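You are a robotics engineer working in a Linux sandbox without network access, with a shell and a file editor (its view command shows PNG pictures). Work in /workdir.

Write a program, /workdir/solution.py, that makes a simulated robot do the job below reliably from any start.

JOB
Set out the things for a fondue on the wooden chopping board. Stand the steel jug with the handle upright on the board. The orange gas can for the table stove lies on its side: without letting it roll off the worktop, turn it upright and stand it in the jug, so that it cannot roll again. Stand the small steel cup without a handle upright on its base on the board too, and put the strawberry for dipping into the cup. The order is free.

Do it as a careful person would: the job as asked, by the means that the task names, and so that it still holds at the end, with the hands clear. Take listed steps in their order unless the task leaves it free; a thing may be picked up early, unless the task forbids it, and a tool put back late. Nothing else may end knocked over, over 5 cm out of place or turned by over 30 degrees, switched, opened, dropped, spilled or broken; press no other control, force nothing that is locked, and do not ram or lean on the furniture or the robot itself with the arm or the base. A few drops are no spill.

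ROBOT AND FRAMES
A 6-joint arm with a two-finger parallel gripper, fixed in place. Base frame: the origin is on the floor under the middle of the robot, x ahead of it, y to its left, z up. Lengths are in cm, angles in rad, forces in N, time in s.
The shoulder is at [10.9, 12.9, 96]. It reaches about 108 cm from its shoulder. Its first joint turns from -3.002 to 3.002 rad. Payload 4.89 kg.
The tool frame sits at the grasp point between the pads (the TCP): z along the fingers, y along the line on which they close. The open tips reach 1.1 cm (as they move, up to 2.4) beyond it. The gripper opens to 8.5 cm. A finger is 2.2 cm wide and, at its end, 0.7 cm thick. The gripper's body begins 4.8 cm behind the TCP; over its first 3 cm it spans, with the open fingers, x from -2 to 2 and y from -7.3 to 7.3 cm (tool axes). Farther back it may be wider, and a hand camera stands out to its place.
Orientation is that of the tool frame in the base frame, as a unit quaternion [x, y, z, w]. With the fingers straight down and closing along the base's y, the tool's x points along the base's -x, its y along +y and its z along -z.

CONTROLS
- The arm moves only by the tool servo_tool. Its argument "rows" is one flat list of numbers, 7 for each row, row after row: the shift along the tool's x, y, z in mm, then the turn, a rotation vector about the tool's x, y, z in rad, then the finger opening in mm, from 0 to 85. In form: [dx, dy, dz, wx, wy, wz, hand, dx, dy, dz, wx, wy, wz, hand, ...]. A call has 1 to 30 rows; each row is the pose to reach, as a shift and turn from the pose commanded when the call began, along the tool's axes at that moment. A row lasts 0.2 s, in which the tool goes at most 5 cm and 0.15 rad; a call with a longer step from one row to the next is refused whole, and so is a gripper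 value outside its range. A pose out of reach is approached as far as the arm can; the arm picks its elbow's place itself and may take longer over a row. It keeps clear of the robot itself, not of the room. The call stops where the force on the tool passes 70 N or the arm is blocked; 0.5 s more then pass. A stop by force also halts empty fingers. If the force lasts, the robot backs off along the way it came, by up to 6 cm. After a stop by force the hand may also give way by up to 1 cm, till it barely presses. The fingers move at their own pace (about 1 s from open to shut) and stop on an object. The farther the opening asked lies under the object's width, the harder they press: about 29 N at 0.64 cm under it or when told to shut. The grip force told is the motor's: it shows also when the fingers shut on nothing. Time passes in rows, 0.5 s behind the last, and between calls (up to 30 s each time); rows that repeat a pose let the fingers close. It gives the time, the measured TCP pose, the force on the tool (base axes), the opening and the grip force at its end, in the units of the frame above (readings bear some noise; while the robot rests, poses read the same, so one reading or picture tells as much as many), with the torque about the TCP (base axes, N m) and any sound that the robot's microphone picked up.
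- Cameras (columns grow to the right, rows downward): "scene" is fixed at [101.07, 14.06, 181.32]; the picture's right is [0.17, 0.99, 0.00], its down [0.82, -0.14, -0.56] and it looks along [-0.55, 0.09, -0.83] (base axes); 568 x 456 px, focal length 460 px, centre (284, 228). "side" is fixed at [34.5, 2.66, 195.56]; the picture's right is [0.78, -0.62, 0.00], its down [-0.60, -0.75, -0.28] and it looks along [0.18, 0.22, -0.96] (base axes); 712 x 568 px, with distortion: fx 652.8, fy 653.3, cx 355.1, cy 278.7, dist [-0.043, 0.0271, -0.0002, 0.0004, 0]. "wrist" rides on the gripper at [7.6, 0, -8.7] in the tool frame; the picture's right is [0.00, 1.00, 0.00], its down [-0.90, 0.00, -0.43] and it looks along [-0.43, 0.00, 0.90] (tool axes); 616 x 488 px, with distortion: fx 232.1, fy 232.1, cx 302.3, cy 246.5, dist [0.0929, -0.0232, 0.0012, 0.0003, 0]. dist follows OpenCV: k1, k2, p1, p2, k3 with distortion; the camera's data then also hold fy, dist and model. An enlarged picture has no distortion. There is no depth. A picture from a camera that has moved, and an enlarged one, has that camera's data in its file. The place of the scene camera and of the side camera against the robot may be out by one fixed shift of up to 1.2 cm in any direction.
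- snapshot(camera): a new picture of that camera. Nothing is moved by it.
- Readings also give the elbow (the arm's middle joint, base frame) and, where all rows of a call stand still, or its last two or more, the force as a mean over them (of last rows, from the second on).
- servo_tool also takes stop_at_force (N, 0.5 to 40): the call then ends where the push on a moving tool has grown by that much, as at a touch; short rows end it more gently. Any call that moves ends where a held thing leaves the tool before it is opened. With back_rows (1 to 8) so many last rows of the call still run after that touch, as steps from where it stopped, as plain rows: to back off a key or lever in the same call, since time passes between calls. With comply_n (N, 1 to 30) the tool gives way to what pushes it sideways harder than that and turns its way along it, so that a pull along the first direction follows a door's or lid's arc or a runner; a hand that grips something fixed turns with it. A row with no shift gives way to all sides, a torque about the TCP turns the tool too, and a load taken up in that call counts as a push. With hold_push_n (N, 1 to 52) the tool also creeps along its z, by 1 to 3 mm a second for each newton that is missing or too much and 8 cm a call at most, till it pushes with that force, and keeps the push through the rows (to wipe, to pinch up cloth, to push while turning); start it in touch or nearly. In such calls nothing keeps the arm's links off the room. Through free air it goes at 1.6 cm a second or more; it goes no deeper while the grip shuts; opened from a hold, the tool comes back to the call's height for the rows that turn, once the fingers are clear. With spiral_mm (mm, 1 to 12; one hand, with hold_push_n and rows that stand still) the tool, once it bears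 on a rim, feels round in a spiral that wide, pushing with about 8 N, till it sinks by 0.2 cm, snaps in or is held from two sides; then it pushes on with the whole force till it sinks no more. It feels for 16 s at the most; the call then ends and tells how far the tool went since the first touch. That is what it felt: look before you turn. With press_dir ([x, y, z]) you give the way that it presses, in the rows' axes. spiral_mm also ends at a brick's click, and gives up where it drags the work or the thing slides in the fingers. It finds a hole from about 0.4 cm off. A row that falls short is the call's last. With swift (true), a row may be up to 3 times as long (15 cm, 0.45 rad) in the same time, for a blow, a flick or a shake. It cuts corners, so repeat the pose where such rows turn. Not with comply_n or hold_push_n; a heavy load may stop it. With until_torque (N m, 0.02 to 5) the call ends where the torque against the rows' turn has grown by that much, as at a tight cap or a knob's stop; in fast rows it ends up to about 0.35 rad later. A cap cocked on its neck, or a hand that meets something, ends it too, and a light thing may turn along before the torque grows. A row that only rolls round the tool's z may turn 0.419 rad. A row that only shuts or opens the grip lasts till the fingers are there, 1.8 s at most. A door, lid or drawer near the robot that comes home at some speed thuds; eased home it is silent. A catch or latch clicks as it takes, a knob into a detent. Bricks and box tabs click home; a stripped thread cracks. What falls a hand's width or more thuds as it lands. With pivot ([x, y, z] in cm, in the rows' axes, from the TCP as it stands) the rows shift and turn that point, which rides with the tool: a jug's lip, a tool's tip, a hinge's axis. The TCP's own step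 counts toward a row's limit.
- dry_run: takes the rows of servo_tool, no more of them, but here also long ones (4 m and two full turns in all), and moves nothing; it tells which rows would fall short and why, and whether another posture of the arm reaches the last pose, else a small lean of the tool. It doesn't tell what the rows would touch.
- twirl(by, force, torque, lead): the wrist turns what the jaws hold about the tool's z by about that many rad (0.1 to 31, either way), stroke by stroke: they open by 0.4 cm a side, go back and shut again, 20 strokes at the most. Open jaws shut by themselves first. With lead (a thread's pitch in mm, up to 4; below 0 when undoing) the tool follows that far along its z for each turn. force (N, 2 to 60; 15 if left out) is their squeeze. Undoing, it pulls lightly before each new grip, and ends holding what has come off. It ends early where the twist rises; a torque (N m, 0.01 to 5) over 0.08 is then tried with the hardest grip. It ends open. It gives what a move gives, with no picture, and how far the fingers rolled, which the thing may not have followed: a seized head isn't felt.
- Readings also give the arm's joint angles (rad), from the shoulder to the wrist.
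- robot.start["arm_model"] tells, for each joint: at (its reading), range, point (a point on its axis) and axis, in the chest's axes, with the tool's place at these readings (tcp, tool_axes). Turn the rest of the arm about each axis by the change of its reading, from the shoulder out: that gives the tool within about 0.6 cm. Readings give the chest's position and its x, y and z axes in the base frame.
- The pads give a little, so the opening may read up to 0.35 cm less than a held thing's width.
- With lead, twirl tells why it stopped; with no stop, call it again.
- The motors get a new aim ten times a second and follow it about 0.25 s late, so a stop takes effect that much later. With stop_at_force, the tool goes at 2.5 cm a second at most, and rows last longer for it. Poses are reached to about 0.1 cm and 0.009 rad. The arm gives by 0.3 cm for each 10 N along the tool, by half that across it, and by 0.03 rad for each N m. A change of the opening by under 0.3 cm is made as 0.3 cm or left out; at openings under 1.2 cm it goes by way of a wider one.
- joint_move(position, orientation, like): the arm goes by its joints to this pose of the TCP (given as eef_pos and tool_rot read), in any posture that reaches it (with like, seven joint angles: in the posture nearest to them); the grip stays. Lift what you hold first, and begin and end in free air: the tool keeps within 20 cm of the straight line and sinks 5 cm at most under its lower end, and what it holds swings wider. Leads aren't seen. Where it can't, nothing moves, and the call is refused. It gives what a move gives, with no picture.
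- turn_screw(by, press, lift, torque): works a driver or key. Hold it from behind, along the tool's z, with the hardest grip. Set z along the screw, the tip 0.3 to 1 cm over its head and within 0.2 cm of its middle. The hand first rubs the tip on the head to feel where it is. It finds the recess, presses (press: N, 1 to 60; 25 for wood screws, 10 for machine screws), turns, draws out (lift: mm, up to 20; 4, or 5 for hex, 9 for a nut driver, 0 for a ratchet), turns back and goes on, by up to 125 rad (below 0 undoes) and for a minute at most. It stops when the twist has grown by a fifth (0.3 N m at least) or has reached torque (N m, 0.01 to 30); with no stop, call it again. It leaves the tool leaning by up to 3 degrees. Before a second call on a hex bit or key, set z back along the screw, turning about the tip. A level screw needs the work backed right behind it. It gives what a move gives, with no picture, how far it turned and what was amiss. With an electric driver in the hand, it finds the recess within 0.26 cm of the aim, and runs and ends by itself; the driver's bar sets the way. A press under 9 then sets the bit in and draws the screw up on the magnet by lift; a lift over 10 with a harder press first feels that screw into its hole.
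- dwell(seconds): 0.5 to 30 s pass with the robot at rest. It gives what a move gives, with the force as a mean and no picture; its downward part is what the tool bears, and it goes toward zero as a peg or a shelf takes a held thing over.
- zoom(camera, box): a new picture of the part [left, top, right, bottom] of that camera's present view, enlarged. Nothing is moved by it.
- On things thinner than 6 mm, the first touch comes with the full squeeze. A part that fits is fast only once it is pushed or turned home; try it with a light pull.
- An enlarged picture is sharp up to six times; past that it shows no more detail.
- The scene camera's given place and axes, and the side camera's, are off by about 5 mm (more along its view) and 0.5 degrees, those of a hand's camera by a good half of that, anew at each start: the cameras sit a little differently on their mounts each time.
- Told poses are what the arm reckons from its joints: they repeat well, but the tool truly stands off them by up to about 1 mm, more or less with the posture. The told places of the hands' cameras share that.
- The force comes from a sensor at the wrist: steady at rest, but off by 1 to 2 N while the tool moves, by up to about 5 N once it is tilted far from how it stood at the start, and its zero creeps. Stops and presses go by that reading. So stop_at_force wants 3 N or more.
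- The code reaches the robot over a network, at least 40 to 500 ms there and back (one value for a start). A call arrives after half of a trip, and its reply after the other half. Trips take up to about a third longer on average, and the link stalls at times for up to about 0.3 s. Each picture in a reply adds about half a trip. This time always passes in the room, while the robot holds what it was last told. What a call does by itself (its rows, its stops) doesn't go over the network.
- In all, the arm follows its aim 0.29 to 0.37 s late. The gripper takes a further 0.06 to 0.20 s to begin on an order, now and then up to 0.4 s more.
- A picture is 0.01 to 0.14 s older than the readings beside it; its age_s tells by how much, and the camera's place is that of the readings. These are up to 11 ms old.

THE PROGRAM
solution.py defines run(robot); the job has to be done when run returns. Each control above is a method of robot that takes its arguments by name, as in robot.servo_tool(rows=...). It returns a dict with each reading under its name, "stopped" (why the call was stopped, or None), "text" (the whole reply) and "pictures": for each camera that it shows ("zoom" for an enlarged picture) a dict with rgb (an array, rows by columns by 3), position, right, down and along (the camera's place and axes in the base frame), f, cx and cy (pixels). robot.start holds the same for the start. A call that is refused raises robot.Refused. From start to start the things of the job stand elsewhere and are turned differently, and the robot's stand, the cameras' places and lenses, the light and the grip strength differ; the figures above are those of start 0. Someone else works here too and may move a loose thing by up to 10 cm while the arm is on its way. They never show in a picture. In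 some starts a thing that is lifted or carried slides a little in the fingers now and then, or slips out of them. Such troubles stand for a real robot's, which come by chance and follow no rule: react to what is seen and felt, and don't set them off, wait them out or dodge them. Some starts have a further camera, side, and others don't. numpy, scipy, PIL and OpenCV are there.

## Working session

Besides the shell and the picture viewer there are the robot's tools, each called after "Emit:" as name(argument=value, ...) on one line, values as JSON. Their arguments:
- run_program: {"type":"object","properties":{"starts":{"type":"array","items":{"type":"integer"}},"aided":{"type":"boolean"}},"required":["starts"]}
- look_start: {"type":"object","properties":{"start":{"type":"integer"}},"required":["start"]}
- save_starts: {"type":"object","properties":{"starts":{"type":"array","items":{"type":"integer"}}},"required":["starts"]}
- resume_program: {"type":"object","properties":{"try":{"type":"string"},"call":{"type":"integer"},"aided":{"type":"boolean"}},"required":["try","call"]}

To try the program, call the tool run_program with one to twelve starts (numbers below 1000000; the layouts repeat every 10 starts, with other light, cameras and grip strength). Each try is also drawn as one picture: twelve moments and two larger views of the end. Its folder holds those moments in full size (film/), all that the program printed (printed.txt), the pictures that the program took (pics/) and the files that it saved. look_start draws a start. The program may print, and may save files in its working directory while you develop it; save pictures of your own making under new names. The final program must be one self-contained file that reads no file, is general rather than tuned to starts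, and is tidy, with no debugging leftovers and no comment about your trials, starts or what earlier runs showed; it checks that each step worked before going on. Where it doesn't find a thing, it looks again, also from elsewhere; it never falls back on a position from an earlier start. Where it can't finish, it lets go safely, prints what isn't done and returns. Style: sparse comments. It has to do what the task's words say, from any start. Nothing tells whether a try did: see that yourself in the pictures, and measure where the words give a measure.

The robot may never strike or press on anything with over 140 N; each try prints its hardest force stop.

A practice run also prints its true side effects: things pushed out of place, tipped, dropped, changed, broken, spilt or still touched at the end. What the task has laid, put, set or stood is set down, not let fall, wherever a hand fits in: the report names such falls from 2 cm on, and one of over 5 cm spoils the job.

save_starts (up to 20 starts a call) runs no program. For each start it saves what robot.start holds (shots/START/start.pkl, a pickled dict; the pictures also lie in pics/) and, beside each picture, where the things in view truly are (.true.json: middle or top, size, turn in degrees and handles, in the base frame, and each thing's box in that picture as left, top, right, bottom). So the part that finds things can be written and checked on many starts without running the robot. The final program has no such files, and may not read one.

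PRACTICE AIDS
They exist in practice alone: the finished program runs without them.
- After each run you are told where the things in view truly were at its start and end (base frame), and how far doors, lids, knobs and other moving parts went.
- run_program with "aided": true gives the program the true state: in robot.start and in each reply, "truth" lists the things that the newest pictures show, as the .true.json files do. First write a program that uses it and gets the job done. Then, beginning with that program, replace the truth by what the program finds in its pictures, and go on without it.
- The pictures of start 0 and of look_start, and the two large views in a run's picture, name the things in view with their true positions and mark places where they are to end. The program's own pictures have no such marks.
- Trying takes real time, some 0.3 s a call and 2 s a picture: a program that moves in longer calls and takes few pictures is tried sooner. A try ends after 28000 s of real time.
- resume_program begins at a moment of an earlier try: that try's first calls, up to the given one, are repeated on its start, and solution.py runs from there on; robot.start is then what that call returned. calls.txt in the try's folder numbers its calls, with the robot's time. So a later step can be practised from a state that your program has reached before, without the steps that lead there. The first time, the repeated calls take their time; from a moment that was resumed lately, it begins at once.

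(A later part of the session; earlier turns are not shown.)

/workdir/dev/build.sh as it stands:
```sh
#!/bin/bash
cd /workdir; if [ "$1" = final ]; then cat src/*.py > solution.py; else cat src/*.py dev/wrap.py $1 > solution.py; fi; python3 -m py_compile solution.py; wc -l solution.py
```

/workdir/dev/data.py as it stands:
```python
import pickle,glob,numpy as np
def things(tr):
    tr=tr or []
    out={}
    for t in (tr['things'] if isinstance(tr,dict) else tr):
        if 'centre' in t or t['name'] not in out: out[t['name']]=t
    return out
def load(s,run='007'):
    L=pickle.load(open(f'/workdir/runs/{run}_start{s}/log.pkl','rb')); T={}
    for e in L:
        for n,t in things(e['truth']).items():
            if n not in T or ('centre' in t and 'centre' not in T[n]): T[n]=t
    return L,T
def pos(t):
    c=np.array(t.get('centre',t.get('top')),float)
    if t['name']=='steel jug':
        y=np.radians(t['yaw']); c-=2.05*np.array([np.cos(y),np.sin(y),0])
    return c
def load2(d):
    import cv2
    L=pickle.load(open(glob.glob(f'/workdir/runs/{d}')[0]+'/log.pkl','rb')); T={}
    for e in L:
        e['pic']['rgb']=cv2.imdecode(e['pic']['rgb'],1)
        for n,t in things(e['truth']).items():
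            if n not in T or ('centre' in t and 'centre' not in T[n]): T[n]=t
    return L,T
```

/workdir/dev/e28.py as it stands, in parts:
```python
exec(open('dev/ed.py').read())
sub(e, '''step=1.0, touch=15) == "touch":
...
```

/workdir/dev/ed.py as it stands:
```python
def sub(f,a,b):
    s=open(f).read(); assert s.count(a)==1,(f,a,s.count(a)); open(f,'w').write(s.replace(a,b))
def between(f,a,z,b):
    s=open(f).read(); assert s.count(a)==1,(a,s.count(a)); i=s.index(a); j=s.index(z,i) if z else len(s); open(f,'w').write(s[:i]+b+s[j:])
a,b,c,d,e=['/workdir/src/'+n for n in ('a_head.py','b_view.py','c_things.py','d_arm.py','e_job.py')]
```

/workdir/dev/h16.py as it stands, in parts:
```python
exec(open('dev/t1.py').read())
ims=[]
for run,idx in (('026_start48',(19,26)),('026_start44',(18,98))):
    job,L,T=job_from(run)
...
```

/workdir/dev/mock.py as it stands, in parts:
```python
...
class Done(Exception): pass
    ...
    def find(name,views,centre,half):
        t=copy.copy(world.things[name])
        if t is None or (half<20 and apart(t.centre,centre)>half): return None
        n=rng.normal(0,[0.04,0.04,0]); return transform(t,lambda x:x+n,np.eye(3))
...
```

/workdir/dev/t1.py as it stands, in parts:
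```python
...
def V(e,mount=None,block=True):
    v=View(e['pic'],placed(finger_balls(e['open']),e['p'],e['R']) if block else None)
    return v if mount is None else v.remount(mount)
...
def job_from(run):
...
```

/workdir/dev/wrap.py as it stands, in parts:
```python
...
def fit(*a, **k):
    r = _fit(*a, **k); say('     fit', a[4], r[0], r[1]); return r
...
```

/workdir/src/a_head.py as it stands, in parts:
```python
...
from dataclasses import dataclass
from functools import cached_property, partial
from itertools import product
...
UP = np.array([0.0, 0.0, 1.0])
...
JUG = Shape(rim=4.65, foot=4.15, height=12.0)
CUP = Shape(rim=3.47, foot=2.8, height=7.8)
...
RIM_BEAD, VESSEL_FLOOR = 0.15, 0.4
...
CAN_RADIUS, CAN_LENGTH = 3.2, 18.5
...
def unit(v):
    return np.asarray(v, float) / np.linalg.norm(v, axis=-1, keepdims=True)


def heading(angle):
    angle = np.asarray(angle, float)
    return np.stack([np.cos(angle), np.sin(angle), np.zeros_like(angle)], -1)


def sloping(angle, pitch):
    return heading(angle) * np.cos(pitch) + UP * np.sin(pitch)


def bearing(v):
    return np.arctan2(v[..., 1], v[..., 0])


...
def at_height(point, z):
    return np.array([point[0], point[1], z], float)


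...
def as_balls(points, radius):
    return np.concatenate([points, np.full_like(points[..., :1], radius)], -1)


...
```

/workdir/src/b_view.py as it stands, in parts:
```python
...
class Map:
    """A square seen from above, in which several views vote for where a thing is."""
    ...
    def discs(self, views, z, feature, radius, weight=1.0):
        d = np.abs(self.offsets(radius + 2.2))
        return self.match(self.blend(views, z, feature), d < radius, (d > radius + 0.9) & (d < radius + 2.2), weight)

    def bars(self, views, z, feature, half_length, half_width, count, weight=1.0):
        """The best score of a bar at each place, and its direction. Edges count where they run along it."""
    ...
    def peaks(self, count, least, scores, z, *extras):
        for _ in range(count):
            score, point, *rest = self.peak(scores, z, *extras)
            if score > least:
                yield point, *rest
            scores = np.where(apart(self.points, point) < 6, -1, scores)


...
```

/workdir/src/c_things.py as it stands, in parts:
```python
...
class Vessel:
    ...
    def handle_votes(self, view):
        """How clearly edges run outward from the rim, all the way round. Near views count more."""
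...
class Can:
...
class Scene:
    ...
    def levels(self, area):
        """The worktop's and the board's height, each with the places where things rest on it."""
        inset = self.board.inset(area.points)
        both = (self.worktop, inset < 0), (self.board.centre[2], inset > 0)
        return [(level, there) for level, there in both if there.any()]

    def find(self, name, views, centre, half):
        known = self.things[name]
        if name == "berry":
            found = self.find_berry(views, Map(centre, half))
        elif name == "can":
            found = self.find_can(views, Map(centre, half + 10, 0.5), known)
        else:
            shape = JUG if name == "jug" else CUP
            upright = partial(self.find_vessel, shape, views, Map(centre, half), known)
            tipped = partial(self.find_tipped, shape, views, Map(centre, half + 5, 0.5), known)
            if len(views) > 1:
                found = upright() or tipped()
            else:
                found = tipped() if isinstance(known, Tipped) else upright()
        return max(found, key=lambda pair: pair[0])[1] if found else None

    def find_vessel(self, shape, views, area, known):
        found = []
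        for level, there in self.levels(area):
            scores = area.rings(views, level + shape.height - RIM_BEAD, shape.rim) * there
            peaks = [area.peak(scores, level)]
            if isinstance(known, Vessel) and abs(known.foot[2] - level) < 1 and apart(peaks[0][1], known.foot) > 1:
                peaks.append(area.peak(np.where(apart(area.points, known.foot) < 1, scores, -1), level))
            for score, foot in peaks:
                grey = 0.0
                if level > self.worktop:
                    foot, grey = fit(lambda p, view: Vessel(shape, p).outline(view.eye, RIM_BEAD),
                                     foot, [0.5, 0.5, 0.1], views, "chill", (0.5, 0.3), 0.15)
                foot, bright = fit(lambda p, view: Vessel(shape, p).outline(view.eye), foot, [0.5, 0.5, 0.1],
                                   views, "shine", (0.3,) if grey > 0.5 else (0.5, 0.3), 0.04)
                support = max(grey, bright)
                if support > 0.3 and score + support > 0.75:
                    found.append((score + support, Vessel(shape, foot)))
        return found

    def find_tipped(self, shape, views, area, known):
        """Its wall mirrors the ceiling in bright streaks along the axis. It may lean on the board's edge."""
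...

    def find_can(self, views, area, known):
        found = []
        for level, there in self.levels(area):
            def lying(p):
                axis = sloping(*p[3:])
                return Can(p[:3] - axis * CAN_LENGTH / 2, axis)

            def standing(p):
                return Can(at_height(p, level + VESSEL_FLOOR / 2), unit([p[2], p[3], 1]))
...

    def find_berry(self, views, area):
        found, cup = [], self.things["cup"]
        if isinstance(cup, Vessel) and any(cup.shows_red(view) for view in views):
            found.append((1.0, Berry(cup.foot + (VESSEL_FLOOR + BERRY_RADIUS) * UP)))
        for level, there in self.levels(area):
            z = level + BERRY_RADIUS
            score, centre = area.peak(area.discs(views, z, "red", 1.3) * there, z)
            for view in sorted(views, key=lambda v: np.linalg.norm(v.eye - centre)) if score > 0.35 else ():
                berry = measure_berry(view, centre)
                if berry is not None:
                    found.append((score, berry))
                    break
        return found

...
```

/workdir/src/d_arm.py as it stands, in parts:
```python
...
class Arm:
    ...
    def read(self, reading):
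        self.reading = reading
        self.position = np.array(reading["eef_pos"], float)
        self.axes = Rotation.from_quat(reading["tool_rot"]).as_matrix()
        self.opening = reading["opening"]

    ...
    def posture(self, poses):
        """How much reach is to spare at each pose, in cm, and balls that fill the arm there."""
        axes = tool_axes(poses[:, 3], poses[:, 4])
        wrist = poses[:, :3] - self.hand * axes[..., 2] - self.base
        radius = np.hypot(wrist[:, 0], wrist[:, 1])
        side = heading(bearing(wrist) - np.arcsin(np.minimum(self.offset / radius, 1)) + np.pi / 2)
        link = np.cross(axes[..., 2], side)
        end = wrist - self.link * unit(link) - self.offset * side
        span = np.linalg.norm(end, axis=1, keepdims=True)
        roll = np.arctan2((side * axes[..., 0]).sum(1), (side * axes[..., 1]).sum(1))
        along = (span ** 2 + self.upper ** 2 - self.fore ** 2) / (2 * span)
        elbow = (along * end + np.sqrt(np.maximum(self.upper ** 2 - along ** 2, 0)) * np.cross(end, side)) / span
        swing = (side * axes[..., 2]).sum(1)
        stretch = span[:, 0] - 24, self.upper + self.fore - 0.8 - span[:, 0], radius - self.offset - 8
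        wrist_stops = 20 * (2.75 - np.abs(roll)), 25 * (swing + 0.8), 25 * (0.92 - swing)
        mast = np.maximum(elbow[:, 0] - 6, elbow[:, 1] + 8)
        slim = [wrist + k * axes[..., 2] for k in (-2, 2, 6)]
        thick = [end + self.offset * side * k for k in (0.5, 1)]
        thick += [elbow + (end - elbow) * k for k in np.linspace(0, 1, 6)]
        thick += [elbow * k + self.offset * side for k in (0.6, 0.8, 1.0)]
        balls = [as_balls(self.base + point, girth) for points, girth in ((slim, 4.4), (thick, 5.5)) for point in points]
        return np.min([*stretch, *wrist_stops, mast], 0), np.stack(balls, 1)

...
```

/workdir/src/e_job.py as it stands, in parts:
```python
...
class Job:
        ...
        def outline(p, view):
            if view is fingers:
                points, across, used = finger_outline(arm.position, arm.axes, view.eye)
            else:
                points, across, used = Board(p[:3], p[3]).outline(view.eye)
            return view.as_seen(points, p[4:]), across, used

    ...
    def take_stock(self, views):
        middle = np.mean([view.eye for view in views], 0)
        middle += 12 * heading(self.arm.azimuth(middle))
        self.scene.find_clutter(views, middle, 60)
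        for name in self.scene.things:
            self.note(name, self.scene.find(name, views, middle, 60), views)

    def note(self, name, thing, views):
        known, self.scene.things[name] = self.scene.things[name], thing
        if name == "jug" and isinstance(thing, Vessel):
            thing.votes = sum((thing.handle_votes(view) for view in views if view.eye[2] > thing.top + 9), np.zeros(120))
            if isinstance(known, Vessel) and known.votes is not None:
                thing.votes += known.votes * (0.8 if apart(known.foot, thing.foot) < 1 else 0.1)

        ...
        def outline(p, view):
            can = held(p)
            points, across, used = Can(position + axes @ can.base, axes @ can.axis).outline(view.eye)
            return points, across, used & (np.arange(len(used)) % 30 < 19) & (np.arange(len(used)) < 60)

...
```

View /workdir/v/h16.png

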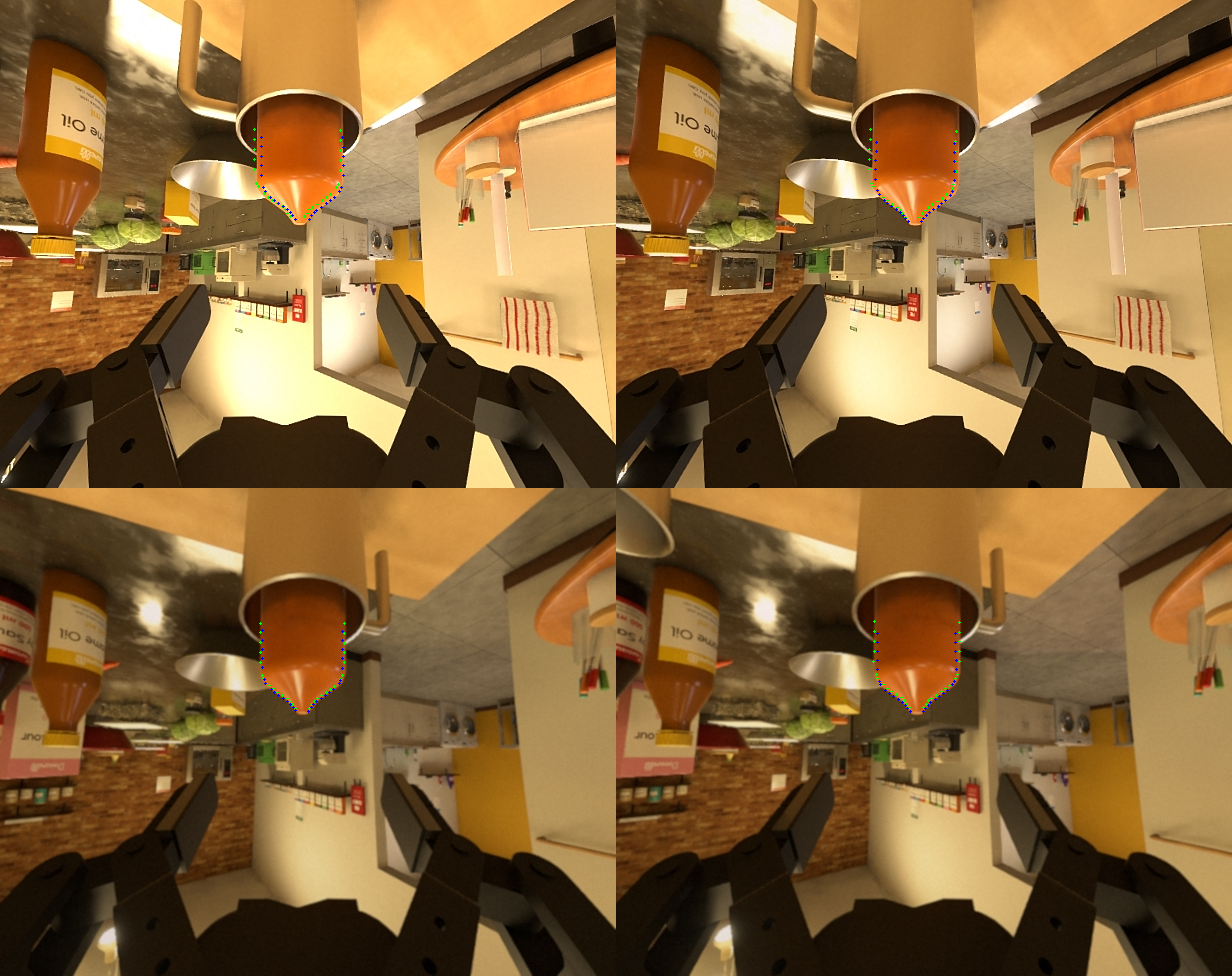

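```bash
cd /workdir && dev/build.sh dev/x9.py
```

```text
1822 solution.py
```

Emit:
run_program(starts=[54,58], aided=true)

```text
start 54: the program ran to its end; ended at 270 s after 150 calls; force stops 0; side effects: none; picture: runs/027_start54/film.png
truly, at the start (base frame, cm): steel jug middle [71.6, 21.6, 96.5], turned 141.0 degrees; chopping board top [33.0, 36.4, 92.9], turned -33.0 degrees; butane cartridge middle [52.9, 54.6, 93.7], turned 45.0 degrees; jug top [73.2, 20.3, 90.9], turned 141.0 degrees; steel cup middle [66.4, 8.6, 94.4], turned 126.0 degrees; strawberry middle [50.1, -2.8, 91.5], turned -125.0 degrees; chopping board middle [33.0, 36.4, 91.7], turned -33.0 degrees
truly, at the end (base frame, cm): steel jug middle [32.7, 44.1, 99.0], turned 140.0 degrees; chopping board top [33.0, 36.4, 92.9], turned -33.0 degrees; butane cartridge middle [34.4, 43.2, 102.6], turned 169.0 degrees; jug top [34.3, 42.7, 93.4], turned 140.0 degrees; steel cup middle [43.1, 30.1, 96.9], turned 125.0 degrees; strawberry middle [43.0, 29.8, 94.4], turned -108.0 degrees; chopping board middle [33.0, 36.4, 91.7], turned -33.0 degrees; sesame oil bottle middle [69.4, 49.4, 102.0], turned -106.0 degrees

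start 58: the program ran to its end; ended at 374 s after 177 calls; force stops 0; side effects: none; picture: runs/027_start58/film.png
truly, at the start (base frame, cm): steel jug middle [63.8, 29.8, 96.5], turned 45.0 degrees; chopping board top [30.0, 33.0, 92.9], turned -37.0 degrees; butane cartridge middle [41.6, 54.7, 93.7], turned 45.0 degrees; jug top [62.3, 28.4, 90.9], turned 45.0 degrees; steel cup middle [67.2, 13.6, 94.4], turned -10.0 degrees; strawberry middle [53.1, -5.4, 91.5], turned 46.0 degrees; chopping board middle [30.0, 33.0, 91.7], turned -37.0 degrees
truly, at the end (base frame, cm): steel jug middle [32.5, 39.2, 99.0], turned -16.0 degrees; chopping board top [30.0, 33.0, 92.9], turned -37.0 degrees; butane cartridge middle [30.5, 39.7, 102.6], turned 33.0 degrees; jug top [30.5, 39.7, 93.4], turned -16.0 degrees; steel cup middle [39.6, 25.7, 96.9], turned -9.0 degrees; strawberry middle [40.1, 25.7, 94.4], turned 48.0 degrees; chopping board middle [30.0, 33.0, 91.7], turned -37.0 degrees; sesame oil bottle middle [58.1, 49.6, 102.0], turned -106.0 degrees; soy sauce bottle middle [68.7, 47.4, 100.5], turned -100.0 degrees; steel mixing bowl middle [45.3, 68.0, 94.3], turned -45.0 degrees
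truly, parts that move: top island spatula drawer slides from 0 (shut) to 610 (open) mm: 0 at the start, 0 to 0 on the way, 0 at the end
Setback: the can is out of sight.
```

```bash
cd /workdir; grep -v "fit " runs/027_start58/log.txt | sed -n '/review jug can/,$p' | cut -c1-200 | head -120
```

```text
> review jug can [w328 c14]
> travel [31.15, 40.9, 124.33, 1.02, 0.0] [w328 c14]
  #61 servo_tool 22  t 143.4 [31.14, 40.94, 124.37] op 8.51 0.1 F [-0.2, -0.3, -0.2]  
< travel None
  #62 snapshot pic 19
> sight jug [w338 c15]
< sight (0.12190425105621802, V([30.43 39.94 92.87] h345))
> sight can [w338 c15]
< sight (0.3037333553614229, Can(base=array([30.68, 39.92, 93.03]), axis=array([-0.,  0.,  1.])))
< review None
> home_in can [w338 c15]
> travel [30.68, 33.96, 117.19, 1.57, 1.02] [w339 c16]
  #63 servo_tool 15  t 149.2 [30.72, 33.94, 117.2] op 8.51 0.1 F [-1.5, -0.6, 1.4]  
< travel None
> sight can [w347 c16]
  #64 snapshot pic 20
< sight (12.832255828714121, Can(base=array([14.  , 33.15, 96.01]), axis=array([ 0.6,  0.8, -0. ])))
> travel [19.36, 40.37, 109.8, 0.93, 0.0] [w350 c16]
  #65 servo_tool 13  t 153.8 [19.37, 40.31, 109.81] op 8.51 0.2 F [0.2, 0.0, 0.7]  
< travel None
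> sight can [w356 c16]
  #66 snapshot pic 21
< sight (None, Can(base=array([14.  , 33.15, 96.01]), axis=array([ 0.6,  0.8, -0. ])))
< home_in SETBACK the can is out of sight
> recover [w358 c16]
  #67 servo_tool 11 8 t 157.6 [19.36, 40.34, 114.37] op 8.51 0.1 F [0.0, -0.1, 0.0]  
< recover None
> travel [26.82, 45.47, 134.83, 1.14, 0.0] [w363 c16]
  #68 servo_tool 7  t 160.2 [26.84, 45.5, 134.78] op 8.51 0.1 F [-0.2, -0.1, 0.2]  
< travel None
  #69 snapshot pic 22
> travel [45.18, 31.08, 134.83, 0.67, 0.0] [w369 c17]
  #70 servo_tool 7  t 163.3 [45.19, 31.04, 134.87] op 8.51 0.1 F [0.5, 0.0, 0.1]  
< travel None
  #71 snapshot pic 23
> travel [55.02, 9.93, 134.83, 0.2, 0.0] [w375 c17]
  #72 servo_tool 7  t 166.2 [54.98, 9.99, 134.92] op 8.51 0.2 F [0.1, 0.2, 0.7]  
< travel None
  #73 snapshot pic 24
> travel [74.62, 13.91, 134.83, 0.2, 0.25] [w381 c17]
  #74 servo_tool 7  t 169.2 [74.61, 13.93, 134.74] op 8.51 0.0 F [-0.4, -0.2, 0.8]  
< travel None
  #75 snapshot pic 25
> travel [60.85, 43.52, 134.83, 0.67, 0.25] [w387 c17]
  #76 servo_tool 11  t 173.0 [60.76, 43.55, 134.78] op 8.51 0.0 F [-0.5, 0.3, 0.7]  
< travel None
  #77 snapshot pic 26
> travel [35.14, 63.66, 134.83, 1.14, 0.25] [w395 c17]
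  #78 servo_tool 11  t 176.8 [35.25, 63.68, 134.92] op 8.51 0.0 F [-0.5, 0.0, 0.5]  
< travel None
  #79 snapshot pic 27
> take_stock [w403 c17]
< take_stock ({'jug': V([30.42 39.77 92.91] h345), 'can': Can(base=array([30.57, 39.89, 93.03]), axis=array([ 0., -0.,  1.])), 'cup': V([67.19 13.61 90.36] hNone), 'berry': Berry(centre=array([53.02, 
> home_in can [w408 c22]
> travel [30.6, 33.89, 117.19, 1.57, 1.02] [w409 c23]
  #80 servo_tool 11  t 186.3 [30.57, 33.94, 117.13] op 8.51 0.1 F [-1.1, -0.3, 1.0]  
< travel None
> sight can [w420 c23]
  #81 snapshot pic 28
< sight (2.045462504564396, Can(base=array([30.57, 41.94, 93.03]), axis=array([-0., -0.,  1.])))
> travel [30.56, 35.94, 117.19, 1.57, 1.02] [w423 c23]
  #82 servo_tool 3  t 189.5 [30.61, 35.89, 117.24] op 8.51 0.0 F [-0.6, -1.0, 1.3]  
< travel None
> sight can [w427 c23]
  #83 snapshot pic 29
< sight (0.2414596067808252, Can(base=array([30.55, 41.68, 93.03]), axis=array([-0., -0.,  1.])))
> travel [30.55, 35.7, 110.69, 1.57, 1.02] [w430 c24]
  #84 servo_tool 3  t 192.5 [30.53, 35.7, 110.67] op 8.51 0.1 F [-1.3, -0.5, 0.9]  
< travel None
> sight can [w437 c24]
  #85 snapshot pic 30
< sight (1.7570930759450925, Can(base=array([30.55, 39.96, 93.03]), axis=array([-0., -0.,  1.])))
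> travel [30.52, 33.93, 110.69, 1.57, 1.02] [w440 c25]
  #86 servo_tool 3  t 195.7 [30.49, 33.97, 110.65] op 8.51 0.1 F [-1.9, -0.5, 1.1]  
< travel None
> sight can [w445 c25]
  #87 snapshot pic 31
< sight (0.1371298583895522, Can(base=array([30.55, 39.79, 93.03]), axis=array([-0., -0.,  1.])))
  #88 servo_tool 2  t 198.3 [30.57, 33.78, 110.78] op 8.51 0.0 F [-0.8, -0.3, 1.0]  
  #89 servo_tool 2  t 199.8 [30.56, 33.79, 110.77] op 8.51 0.1 F [-1.15, -0.47, 0.73]  
  #90 servo_tool 16 5 t 204.0 [30.46, 39.78, 106.97] op 8.51 0.2 F [-1.6, -0.5, 1.4]  
  #91 snapshot pic 32
< home_in Grasp(pose=array([ 30.52,  39.78, 107.03,   1.57,   1.02]), opening=8.5, widths=(5.85, 6.95), depth=5.5, way=array([-0.  , -0.85,  0.52]), final=True, push=None)
  #92 servo_tool 2  t 206.8 [30.49, 39.76, 107.0] op 6.32 31.9 F [-1.07, -0.8, 1.41]  
> take can [w473 c26]
> holds [w473 c26]
< holds True
  #93 servo_tool 16 20 t 213.9 [30.44, 39.84, 121.65] op 6.32 32.1 F [-1.6, -0.5, -2.5]  
> holds [w493 c26]
< holds True
< take None
> seek_jug [w493 c26]
> travel [39.31, 32.76, 121.87, 1.57, 1.03] [w493 c26]
  #94 servo_tool 11  t 217.2 [39.31, 32.69, 121.87] op 6.32 32.5 F [-1.9, -1.0, -1.7]  
> holds [w503 c26]
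< holds True
< travel None
  #95 snapshot pic 33
> can_in_hand [w506 c26]
< can_in_hand Can(base=array([11.92, -0.08,  7.34]), axis=array([-0.85,  0.01, -0.52]))
< seek_jug Can(base=array([11.92, -0.08,  7.34]), axis=array([-0.85,  0.01, -0.52]))
> way_into_jug [w506 c26]
< way_into_jug [30.34, 39.69, 107.31, 1.57, 1.02]
> travel [30.34, 39.69, 121.91, 1.57, 1.02] [w506 c26]
  #96 servo_tool 11  t 221.2 [30.32, 39.7, 121.94] op 6.32 32.3 F [-1.3, -0.3, -1.5]  
> holds [w516 c27]
< holds True
< travel None
  #97 snapshot pic 34
> can_in_hand [w518 c27]
< can_in_hand Can(base=array([11.9 , -0.11,  7.37]), axis=array([-0.85,  0.01, -0.52]))
> lower [30.34, 39.69, 107.31, 1.57, 1.02] 2.8 [w519 c27]
  #98 servo_tool 25 4.5 t 227.8 [30.32, 39.75, 116.01] op 6.32 32.9 F [-0.9, -0.8, -1.6]  
  #99 servo_tool 25 4.5 t 233.9 [30.32, 39.71, 110.02] op 6.32 31.4 F [-1.7, -0.5, -2.1]  
  #100 servo_tool 22 4.5 t 237.6 [30.37, 39.69, 107.04] op 6.32 32.2 F [-1.0, -1.0, -0.8] stopped in row 14: the force on the tool 
> holds [w559 c27]
< holds True
< lower None
> let_go [-0.0, -0.86, 0.52] [w559 c27]
  #101 servo_tool 2  t 239.5 [30.37, 39.69, 107.05] op 8.51 0.0 F [-1.0, -0.9, 1.09]  
```

```bash
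cd /workdir && awk '/#64 snapshot pic 20/{f=1} f{print} /< sight/{if(f)exit}' runs/027_start58/log.txt | cut -c1-160; awk '/#81 snapshot pic 28/{f=1} f{print} /< sight/{if(f)exit}' runs/027_start58/log.txt | cut -c1-160; for f in runs/02[3-7]_start*/log.txt; do awk '/> sight can/{b=0} /fit redness/{s=$NF; if(s>b)b=s} /< sight .*Can/{printf "%s ", b}' $f; echo; done | tr ' ' '\n' | grep . | sort -n | awk '{a[NR]=$1} END{for(i=1;i<=25;i++)printf "%s ",a[i]; print "...", a[int(NR/2)], NR}'
```

```text
  #64 snapshot pic 20
     fit redness [30.32, 58.52, -0.0, -0.01] 0.3
     fit redness [32.08, 48.85, -0.01, -0.0] 0.57
     fit redness [19.51, 40.57, 96.0, 0.93, -0.0] 0.6
     fit redness [19.25, 40.21, 96.01, 4.07, -0.0] 0.47
     fit redness [28.96, 51.01, -0.0, -0.0] 0.0
     fit redness [19.74, 38.87, 0.0, 0.0] 0.0
     fit redness [30.75, 41.0, 0.0, 0.0] 0.5
< sight (12.832255828714121, Can(base=array([14.  , 33.15, 96.01]), axis=array([ 0.6,  0.8, -0. ])))
  #81 snapshot pic 28
     fit redness [30.43, 59.04, -0.0, -0.0] 0.37
     fit redness [32.19, 49.02, -0.01, -0.0] 0.53
     fit redness [19.64, 40.65, 95.99, 0.93, -0.0] 0.58
     fit redness [19.73, 40.73, 96.01, 4.07, -0.0] 0.43
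     fit redness [30.18, 50.9, -0.0, 0.0] 0.0
     fit redness [30.57, 41.94, -0.0, -0.0] 0.6
     fit redness [30.39, 40.77, -0.0, 0.0] 0.5
< sight (2.045462504564396, Can(base=array([30.57, 41.94, 93.03]), axis=array([-0., -0.,  1.])))
0.22 0.34 0.34 0.36 0.37 0.4 0.42 0.42 0.43 0.43 0.43 0.5 0.55 0.55 0.55 0.55 0.55 0.56 0.57 0.6 0.6 0.6 0.6 0.63 0.63 ... 0.93 202
```

```bash
cd /workdir && cat > dev/e29.py <<'EOF'
exec(open('dev/ed.py').read())
between(c, '    def find(self, name, views, centre, half):', '    def find_vessel(', '''    def find(self, name, views, centre, half):
        """A single picture is only trusted to show a thing that stands or lies as it did before."""
        known, fine = self.things[name], Map(centre, half)
        if name == "berry":
            found = self.find_berry(views, fine)
        elif name == "can":
            wide = Map(centre, half + 10, 0.5)
            found = self.find_standing_can(views, wide, known) if len(views) > 1 or known.standing else []
            found += self.find_lying_can(views, wide, known) if len(views) > 1 or not known.standing else []
        else:
            shape = JUG if name == "jug" else CUP
            found = self.find_vessel(shape, views, fine, known) if len(views) > 1 or isinstance(known, Vessel) else []
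            if not found and (len(views) > 1 or isinstance(known, Tipped)):
                found = self.find_tipped(shape, views, Map(centre, half + 5, 0.5), known)
        return max(found, key=lambda pair: pair[0])[1] if found else None

''')
between(c, '    def find_can(self, views, area, known):', '    def find_berry(', '''    def find_lying_can(self, views, area, known):
        def lying(p):
            axis = sloping(*p[3:])
            return Can(p[:3] - axis * CAN_LENGTH / 2, axis)

        guesses, found = [], []
        for level, there in self.levels(area):
            scores, angles = area.bars(views, level + CAN_RADIUS, "bright_orange", 8.6, 3.0, 18, 2.0)
            for centre, angle in area.peaks(3, 0.15, scores * there, level + CAN_RADIUS, angles):
                guesses += [(centre + 0.6 * heading(way), way) for way in (angle, angle + np.pi)]
        if known is not None and not known.standing:
            guesses.append((known.centre, bearing(known.axis)))
        for centre, way in guesses:
            p, support = fit(lambda p, view: lying(p).outline(view.eye), [*centre, way, 0],
                             [1.5, 1.5, 0.15, 0.2, 0.02], views, "redness", (1.4, 0.7, 0.3), 0.12)
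            if support > 0.55:
                unmoved = known is not None and np.linalg.norm(lying(p).base - known.base) < 1
                found.append((support + 0.1 * unmoved, lying(p)))
        return found

    def find_standing_can(self, views, area, known):
        """Only its top is fitted, as the rest may be in the jug."""
        def standing(p):
            return Can(at_height(p, foot[2] + VESSEL_FLOOR / 2), unit([p[2], p[3], 1]))

        guesses, found = [], []
        for level, there in self.levels(area):
            scores = area.discs(views, level + 15, "bright_orange", 2.8, 1.5)
            guesses += [(foot, 0.0) for foot, in area.peaks(2, 0.2, scores * there, level)]
        if known is not None and known.standing:
            guesses.append((at_height(known.foot, self.level(known.foot)), 0.1))
        for foot, bonus in guesses:
            p, support = fit(lambda p, view: standing(p).outline(view.eye, foot[2] + JUG.height),
                             [*foot[:2], 0, 0], [1.5, 1.5, 0.02, 0.02], views, "redness", (1.4, 0.7, 0.3), 0.12)
            if support + bonus > 0.55:
                found.append((support + bonus, standing(p)))
        return found

''')
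sub(a, 'from functools import cached_property, partial', 'from functools import cached_property')
EOF
python3 dev/e29.py; grep -n "partial" src/*.py; grep -n "find_can\|\.find\b" dev/mock.py; awk 'length>120{print FILENAME": "FNR": "length}' src/*.py
```

```text
67:        job.scene=Scene(world.board); job.scene.find=find; job.scene.find_clutter=lambda *a:None; job.scene.clutter=world.clutter
src/d_arm.py: 58: 121
src/e_job.py: 195: 121
```

```bash
cd /workdir && cat > dev/e30.py <<'EOF'
exec(open('dev/ed.py').read())
sub(c, '''            return Can(at_height(p, foot[2] + VESSEL_FLOOR / 2), unit([p[2], p[3], 1]))
''', '''            return Can(p[:3] + VESSEL_FLOOR / 2 * UP, unit([p[3], p[4], 1]))
''')
sub(c, '''            p, support = fit(lambda p, view: standing(p).outline(view.eye, foot[2] + JUG.height),
                             [*foot[:2], 0, 0], [1.5, 1.5, 0.02, 0.02], views, "redness", (1.4, 0.7, 0.3), 0.12)''',
'''            p, support = fit(lambda p, view: standing(p).outline(view.eye, p[2] + JUG.height), [*foot, 0, 0],
                             [1.5, 1.5, 0.01, 0.02, 0.02], views, "redness", (1.4, 0.7, 0.3), 0.12)''')
sub(d, '''        balls = [as_balls(self.base + point, girth) for points, girth in ((slim, 4.4), (thick, 5.5)) for point in points]
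''', '''        balls = [as_balls(self.base + point, girth) for part, girth in ((slim, 4.4), (thick, 5.5)) for point in part]
''')
sub(e, '''            thing.votes = sum((thing.handle_votes(view) for view in views if view.eye[2] > thing.top + 9), np.zeros(120))
''', '''            above = [view for view in views if view.eye[2] > thing.top + 9]
            thing.votes = sum(map(thing.handle_votes, above), np.zeros(120))
''')
EOF
python3 dev/e30.py; awk 'length>120{print FILENAME": "FNR": "length}' src/*.py
cat > dev/h17.py <<'EOF'
exec(open('dev/t1.py').read())
import re
for run,idx in (('027_start58',(19,20,28,29,30,31)),('026_start48',(18,19,26))):
    job,L,T=job_from(run)
    print(job.scene.things['can'])
    base=np.array([30.68,39.9,93.03])
    job.scene.things['can']=Can(base,UP)
    for i in idx:
        v=V(L[i],job.arm.mount)
        print(i, L[i]['p'], job.scene.find('can',[v],job.scene.things['can'].centre,13))
job,L,T=job_from('027_start58')
job.scene.things['can']=None
job.take_stock([V(L[i],job.arm.mount) for i in range(22,28)]); print(job.scene.things)
EOF
export OMP_NUM_THREADS=1 OPENBLAS_NUM_THREADS=1; python3 dev/h17.py; python3 -m pyflakes --version 2>/dev/null; dev/build.sh final
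```

```text
Can(base=array([35.09, 61.29, 93.48]), axis=array([ 0.71, -0.71,  0.01]))
19 [ 31.14  40.94 124.37] Can(base=array([30.66, 39.92, 93.03]), axis=array([0., 0., 1.]))
20 [ 30.72  33.94 117.2 ] Can(base=array([30.56, 41.63, 93.03]), axis=array([0., 0., 1.]))
28 [ 30.57  33.94 117.13] Can(base=array([30.55, 41.35, 93.03]), axis=array([-0.,  0.,  1.]))
29 [ 30.61  35.89 117.24] Can(base=array([30.56, 41.37, 93.03]), axis=array([0., 0., 1.]))
30 [ 30.53  35.7  110.67] Can(base=array([30.55, 39.81, 93.03]), axis=array([-0., -0.,  1.]))
31 [ 30.49  33.97 110.65] Can(base=array([30.55, 39.79, 93.03]), axis=array([-0., -0.,  1.]))
Can(base=array([35.14, 61.37, 93.56]), axis=array([ 0.71, -0.71,  0.01]))
18 [ 31.63  40.58 124.33] Can(base=array([30.72, 39.49, 93.04]), axis=array([ 0., -0.,  1.]))
19 [ 30.76  33.44 117.23] Can(base=array([30.37, 40.39, 93.04]), axis=array([-0.,  0.,  1.]))
26 [ 30.74  33.5  117.15] Can(base=array([30.58, 41.16, 93.04]), axis=array([0., 0., 1.]))
{'jug': V([30.41 39.77 92.91] h345), 'can': Can(base=array([30.57, 39.89, 93.03]), axis=array([ 0., -0.,  1.])), 'cup': V([67.19 13.61 90.36] hNone), 'berry': Berry(centre=array([53.02, -5.26, 91.73]), angle=np.float64(-0.7754681201665794))}
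1740 solution.py
```

Emit:
run_program(starts=[60,61,62,63,64,65,66,67,68,69], aided=false)

```text
start 60: the program ran to its end; ended at 223 s after 128 calls; force stops 0; side effects: none; picture: runs/028_start60/film.png
truly, at the start (base frame, cm): steel jug middle [71.0, 30.1, 96.5], turned 45.0 degrees; chopping board top [37.0, 32.8, 92.9], turned -37.0 degrees; butane cartridge middle [48.9, 54.9, 93.7], turned 45.0 degrees; jug top [69.6, 28.6, 90.9], turned 45.0 degrees; steel cup middle [76.4, 8.5, 94.4], turned 56.0 degrees; strawberry middle [65.9, 3.6, 91.5], turned -56.0 degrees
truly, at the end (base frame, cm): steel jug middle [37.3, 40.2, 99.0], turned 136.0 degrees; chopping board top [37.0, 32.8, 92.9], turned -37.0 degrees; butane cartridge middle [38.8, 38.8, 102.6], turned 105.0 degrees; jug top [38.8, 38.7, 93.4], turned 136.0 degrees; steel cup middle [46.4, 25.6, 96.9], turned 55.0 degrees; strawberry middle [46.7, 25.6, 94.4], turned -54.0 degrees; chopping board middle [37.0, 32.8, 91.7], turned -37.0 degrees; sesame oil bottle middle [65.3, 49.8, 102.0], turned -106.0 degrees; soy sauce bottle middle [75.9, 47.7, 100.5], turned -100.0 degrees

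start 61: the program ran to its end; ended at 238 s after 134 calls; force stops 0; side effects: none; picture: runs/028_start61/film.png
truly, at the start (base frame, cm): steel jug middle [83.1, 21.6, 96.5], turned 45.0 degrees; chopping board top [39.7, 31.2, 92.9], turned -38.0 degrees; butane cartridge middle [61.0, 46.5, 93.7], turned 45.0 degrees; jug top [81.7, 20.2, 90.9], turned 45.0 degrees; steel cup middle [67.2, 10.4, 94.4], turned 33.0 degrees; strawberry middle [83.8, 2.6, 91.5], turned -90.0 degrees; chopping board middle [39.7, 31.2, 91.7], turned -38.0 degrees
truly, at the end (base frame, cm): steel jug middle [40.8, 39.1, 99.0], turned 105.0 degrees; chopping board top [39.7, 31.2, 92.9], turned -38.0 degrees; butane cartridge middle [41.3, 37.1, 102.6], turned 106.0 degrees; jug top [41.3, 37.1, 93.4], turned 105.0 degrees; steel cup middle [56.2, 25.9, 96.9], turned 36.0 degrees; strawberry middle [56.3, 25.8, 94.4], turned -90.0 degrees; chopping board middle [39.7, 31.2, 91.7], turned -38.0 degrees; sesame oil bottle middle [77.4, 41.4, 102.0], turned -106.0 degrees; steel mixing bowl middle [64.7, 59.8, 94.3], turned -45.0 degrees
truly, parts that move: top island spatula drawer slides from 0 (shut) to 610 (open) mm: 0 at the start, 0 to 0 on the way, 0 at the end

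start 62: the program ran to its end; ended at 302 s after 184 calls; force stops 0; side effects: none; picture: runs/028_start62/film.png
truly, at the start (base frame, cm): steel jug middle [58.6, 46.9, 96.5], turned 80.0 degrees; chopping board top [28.2, 38.4, 92.9], turned -50.0 degrees; butane cartridge middle [49.5, 65.0, 93.7], turned 45.0 degrees; jug top [58.2, 44.9, 90.9], turned 80.0 degrees; steel cup middle [73.7, 16.3, 94.4], turned 73.0 degrees; strawberry middle [55.1, 25.1, 91.5], turned -73.0 degrees; chopping board middle [28.2, 38.4, 91.7], turned -50.0 degrees
truly, at the end (base frame, cm): steel jug middle [29.8, 45.1, 99.0], turned 141.0 degrees; chopping board top [28.2, 38.4, 92.9], turned -50.0 degrees; butane cartridge middle [49.5, 65.0, 93.7], turned 45.0 degrees; jug top [31.4, 43.8, 93.4], turned 141.0 degrees; steel cup middle [33.7, 20.9, 96.9], turned 74.0 degrees; strawberry middle [34.3, 20.7, 94.4], turned -75.0 degrees
truly, parts that move: top island spatula drawer slides from 0 (shut) to 610 (open) mm: 0 at the start, 0 to 0 on the way, 0 at the end
Not done: the gas can is not standing in the jug.

start 63: the program ran to its end; ended at 216 s after 116 calls; force stops 0; side effects: none; picture: runs/028_start63/film.png
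truly, at the start (base frame, cm): steel jug middle [73.8, 30.3, 96.5], turned -144.0 degrees; chopping board top [31.1, 35.9, 92.9], turned -43.0 degrees; butane cartridge middle [51.3, 46.1, 93.7], turned 45.0 degrees; jug top [75.5, 31.6, 90.9], turned -144.0 degrees; steel cup middle [83.3, 20.3, 94.4], turned 148.0 degrees; strawberry middle [57.7, 5.8, 91.5], turned 125.0 degrees; chopping board middle [31.1, 35.9, 91.7], turned -43.0 degrees
truly, at the end (base frame, cm): steel jug middle [31.9, 41.6, 99.0], turned -144.0 degrees; chopping board top [31.1, 35.9, 92.9], turned -43.0 degrees; butane cartridge middle [33.5, 42.9, 102.6], turned 164.0 degrees; jug top [33.6, 42.8, 93.4], turned -144.0 degrees; steel cup middle [40.0, 27.8, 96.9], turned 147.0 degrees; strawberry middle [40.2, 28.2, 94.4], turned 132.0 degrees; chopping board middle [31.1, 35.9, 91.7], turned -43.0 degrees

start 64: the program ran to its end; ended at 244 s after 143 calls; force stops 0; side effects: none; picture: runs/028_start64/film.png
truly, at the start (base frame, cm): steel jug middle [71.6, 21.6, 96.5], turned 141.0 degrees; chopping board top [33.0, 36.4, 92.9], turned -33.0 degrees; butane cartridge middle [52.9, 54.6, 93.7], turned 45.0 degrees; jug top [73.2, 20.3, 90.9], turned 141.0 degrees; steel cup middle [66.4, 8.6, 94.4], turned 126.0 degrees; strawberry middle [50.1, -2.8, 91.5], turned -125.0 degrees; chopping board middle [33.0, 36.4, 91.7], turned -33.0 degrees
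truly, at the end (base frame, cm): steel jug middle [32.8, 43.9, 99.0], turned 141.0 degrees; chopping board top [33.0, 36.4, 92.9], turned -33.0 degrees; butane cartridge middle [34.5, 42.6, 102.6], turned 105.0 degrees; jug top [34.4, 42.5, 93.4], turned 141.0 degrees; steel cup middle [43.0, 30.1, 96.9], turned 125.0 degrees; strawberry middle [43.0, 29.8, 94.4], turned -123.0 degrees; chopping board middle [33.0, 36.4, 91.7], turned -33.0 degrees; sesame oil bottle middle [69.3, 49.5, 102.0], turned -106.0 degrees
truly, parts that move: top island spatula drawer slides from 0 (shut) to 610 (open) mm: 0 at the start, 0 to 0 on the way, 0 at the end

start 65: the program ran to its end; ended at 224 s after 131 calls; force stops 0; side effects: none; picture: runs/028_start65/film.png
truly, at the start (base frame, cm): steel jug middle [71.7, 30.7, 96.5], turned 45.0 degrees; chopping board top [32.4, 37.3, 92.9], turned 130.0 degrees; butane cartridge middle [49.5, 55.6, 93.7], turned 45.0 degrees; jug top [70.2, 29.2, 90.9], turned 45.0 degrees; steel cup middle [71.8, -0.7, 94.4], turned -58.0 degrees; strawberry middle [60.8, -2.9, 91.5], turned -92.0 degrees; chopping board middle [32.4, 37.3, 91.7], turned 130.0 degrees; sesame oil bottle middle [66.0, 50.4, 102.0], turned -106.0 degrees
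truly, at the end (base frame, cm): steel jug middle [36.5, 43.2, 99.0], turned -14.0 degrees; chopping board top [32.4, 37.3, 92.9], turned 130.0 degrees; butane cartridge middle [34.5, 43.7, 102.6], turned 105.0 degrees; jug top [34.5, 43.7, 93.4], turned -14.0 degrees; steel cup middle [40.1, 28.1, 96.9], turned -58.0 degrees; strawberry middle [40.3, 27.8, 94.4], turned -75.0 degrees; chopping board middle [32.4, 37.3, 91.7], turned 130.0 degrees; sesame oil bottle middle [66.0, 50.4, 102.0], turned -106.0 degrees

start 66: the program ran to its end; ended at 216 s after 125 calls; force stops 0; side effects: none; picture: runs/028_start66/film.png
truly, at the start (base frame, cm): steel jug middle [89.5, 29.4, 96.5], turned 45.0 degrees; chopping board top [44.9, 37.1, 92.9], turned -18.0 degrees; butane cartridge middle [67.3, 54.3, 93.7], turned 45.0 degrees; jug top [88.0, 28.0, 90.9], turned 45.0 degrees; steel cup middle [88.7, 8.3, 94.4], turned 59.0 degrees; strawberry middle [67.7, 7.1, 91.5], turned -89.0 degrees
truly, at the end (base frame, cm): steel jug middle [43.9, 45.3, 99.0], turned 101.0 degrees; chopping board top [44.9, 37.1, 92.9], turned -18.0 degrees; butane cartridge middle [44.3, 43.2, 102.6], turned 135.0 degrees; jug top [44.3, 43.3, 93.4], turned 101.0 degrees; steel cup middle [56.3, 33.5, 96.9], turned 60.0 degrees; strawberry middle [56.4, 33.2, 94.4], turned -87.0 degrees; chopping board middle [44.9, 37.1, 91.7], turned -18.0 degrees; sesame oil bottle middle [83.8, 49.2, 102.0], turned -106.0 degrees

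start 67: the program ran to its end; ended at 221 s after 116 calls; force stops 0; side effects: none; picture: runs/028_start67/film.png
truly, at the start (base frame, cm): steel jug middle [83.4, 10.8, 96.5], turned -144.0 degrees; chopping board top [40.9, 36.5, 92.9], turned 136.0 degrees; butane cartridge middle [50.1, 56.1, 93.7], turned 45.0 degrees; jug top [85.1, 12.0, 90.9], turned -144.0 degrees; steel cup middle [67.0, 11.6, 94.4], turned -37.0 degrees; strawberry middle [50.7, 9.6, 91.5], turned 131.0 degrees
truly, at the end (base frame, cm): steel jug middle [41.2, 42.4, 99.0], turned -144.0 degrees; chopping board top [40.9, 36.5, 92.9], turned 136.0 degrees; butane cartridge middle [43.0, 43.8, 102.6], turned 105.0 degrees; jug top [42.9, 43.6, 93.4], turned -144.0 degrees; steel cup middle [49.4, 28.1, 96.9], turned -37.0 degrees; strawberry middle [49.2, 27.8, 94.4], turned 127.0 degrees; chopping board middle [40.9, 36.5, 91.7], turned 136.0 degrees; sesame oil bottle middle [66.5, 51.0, 102.0], turned -106.0 degrees; soy sauce bottle middle [77.1, 48.9, 100.5], turned -100.0 degrees
truly, parts that move: top island spatula drawer slides from 0 (shut) to 610 (open) mm: 0 at the start, 0 to 0 on the way, 0 at the end

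start 68: the program ran to its end; ended at 222 s after 113 calls; force stops 0; side effects: none; picture: runs/028_start68/film.png
truly, at the start (base frame, cm): steel jug middle [63.8, 29.8, 96.5], turned 45.0 degrees; chopping board top [30.0, 33.0, 92.9], turned -37.0 degrees; butane cartridge middle [41.6, 54.7, 93.7], turned 45.0 degrees; jug top [62.3, 28.4, 90.9], turned 45.0 degrees; steel cup middle [67.2, 13.6, 94.4], turned -10.0 degrees; strawberry middle [53.1, -5.4, 91.5], turned 46.0 degrees; chopping board middle [30.0, 33.0, 91.7], turned -37.0 degrees
truly, at the end (base frame, cm): steel jug middle [32.5, 39.4, 99.0], turned -14.0 degrees; chopping board top [30.0, 33.0, 92.9], turned -37.0 degrees; butane cartridge middle [30.5, 39.9, 102.6], turned 30.0 degrees; jug top [30.5, 39.9, 93.4], turned -14.0 degrees; steel cup middle [39.7, 26.0, 96.9], turned -10.0 degrees; strawberry middle [39.6, 26.1, 94.4], turned 62.0 degrees; chopping board middle [30.0, 33.0, 91.7], turned -37.0 degrees; sesame oil bottle middle [58.0, 49.6, 102.0], turned -106.0 degrees; soy sauce bottle middle [68.6, 47.5, 100.5], turned -100.0 degrees; steel mixing bowl middle [45.3, 68.0, 94.3], turned -45.0 degrees

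start 69: the program ran to its end; ended at 203 s after 115 calls; force stops 0; side effects: none; picture: runs/028_start69/film.png
truly, at the start (base frame, cm): steel jug middle [88.5, 16.0, 96.5], turned -26.0 degrees; chopping board top [40.8, 34.7, 92.9], turned -22.0 degrees; butane cartridge middle [61.5, 60.5, 93.7], turned 45.0 degrees; jug top [86.7, 16.9, 90.9], turned -26.0 degrees; steel cup middle [67.7, 4.9, 94.4], turned -47.0 degrees; strawberry middle [78.9, -7.2, 91.5], turned -70.0 degrees; chopping board middle [40.8, 34.7, 91.7], turned -22.0 degrees
truly, at the end (base frame, cm): steel jug middle [41.4, 40.8, 99.0], turned -26.0 degrees; chopping board top [40.8, 34.7, 92.9], turned -22.0 degrees; butane cartridge middle [39.6, 41.7, 102.6], turned 121.0 degrees; jug top [39.6, 41.7, 93.4], turned -26.0 degrees; steel cup middle [51.8, 30.2, 96.9], turned -51.0 degrees; strawberry middle [52.1, 30.1, 94.4], turned -68.0 degrees; chopping board middle [40.8, 34.7, 91.7], turned -22.0 degrees; sesame oil bottle middle [78.0, 55.4, 102.0], turned -106.0 degrees
truly, parts that move: top island spatula drawer slides from 0 (shut) to 610 (open) mm: 0 at the start, 0 to 0 on the way, 0 at the end
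```

```bash
cd /workdir; ls runs/028_start62 runs/028_start62/pics | head -40; cat runs/028_start62/printed.txt; head -30 runs/028_start62/calls.txt | cut -c1-200; cat runs/028_start62/pics/$(ls runs/028_start62/pics | grep json | sed -n 4p)
```

```text
runs/028_start62:
calls.txt
film
film.png
pics
printed.txt
solution.py

runs/028_start62/pics:
000_scene.json
000_scene.png
000_side.json
000_side.png
000_wrist.json
000_wrist.png
002_wrist.json
002_wrist.png
004_wrist.json
004_wrist.png
007_wrist.json
007_wrist.png
009_wrist.json
009_wrist.png
011_wrist.json
011_wrist.png
015_wrist.json
015_wrist.png
019_wrist.json
019_wrist.png
023_wrist.json
023_wrist.png
025_wrist.json
025_wrist.png
028_wrist.json
028_wrist.png
030_wrist.json
030_wrist.png
032_wrist.json
032_wrist.png
035_wrist.json
Not done: the gas can is not standing in the jug.
1 3.1 s servo_tool
2 3.2 s snapshot
3 4.9 s servo_tool
4 4.9 s snapshot
5 7.4 s servo_tool
6 7.5 s snapshot
7 10.0 s servo_tool
8 10.0 s snapshot
9 12.1 s servo_tool
10 12.2 s snapshot
11 15.1 s servo_tool
12 16.1 s servo_tool
13 16.2 s snapshot
14 19.1 s servo_tool
15 20.1 s servo_tool
16 20.2 s snapshot
17 28.4 s servo_tool
18 29.4 s servo_tool
19 29.5 s snapshot
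20 31.6 s servo_tool
21 31.7 s snapshot
22 33.8 s servo_tool
23 33.8 s snapshot
24 35.9 s servo_tool
25 36.0 s snapshot
26 38.1 s servo_tool
27 38.1 s snapshot
28 40.2 s servo_tool
29 40.3 s snapshot
30 54.7 s servo_tool
{"position": [26.15, 37.22, 143.69], "right": [-0.8794, 0.4761, 0.0008], "down": [0.4304, 0.7943, 0.4287], "along": [0.2035, 0.3774, -0.9035], "f": 232.1, "cx": 302.3, "cy": 246.5, "fy": 232.1, "dist": [0.0929, -0.0232, 0.0012, 0.0003, 0], "model": "radial", "age_s": 0.036}
```

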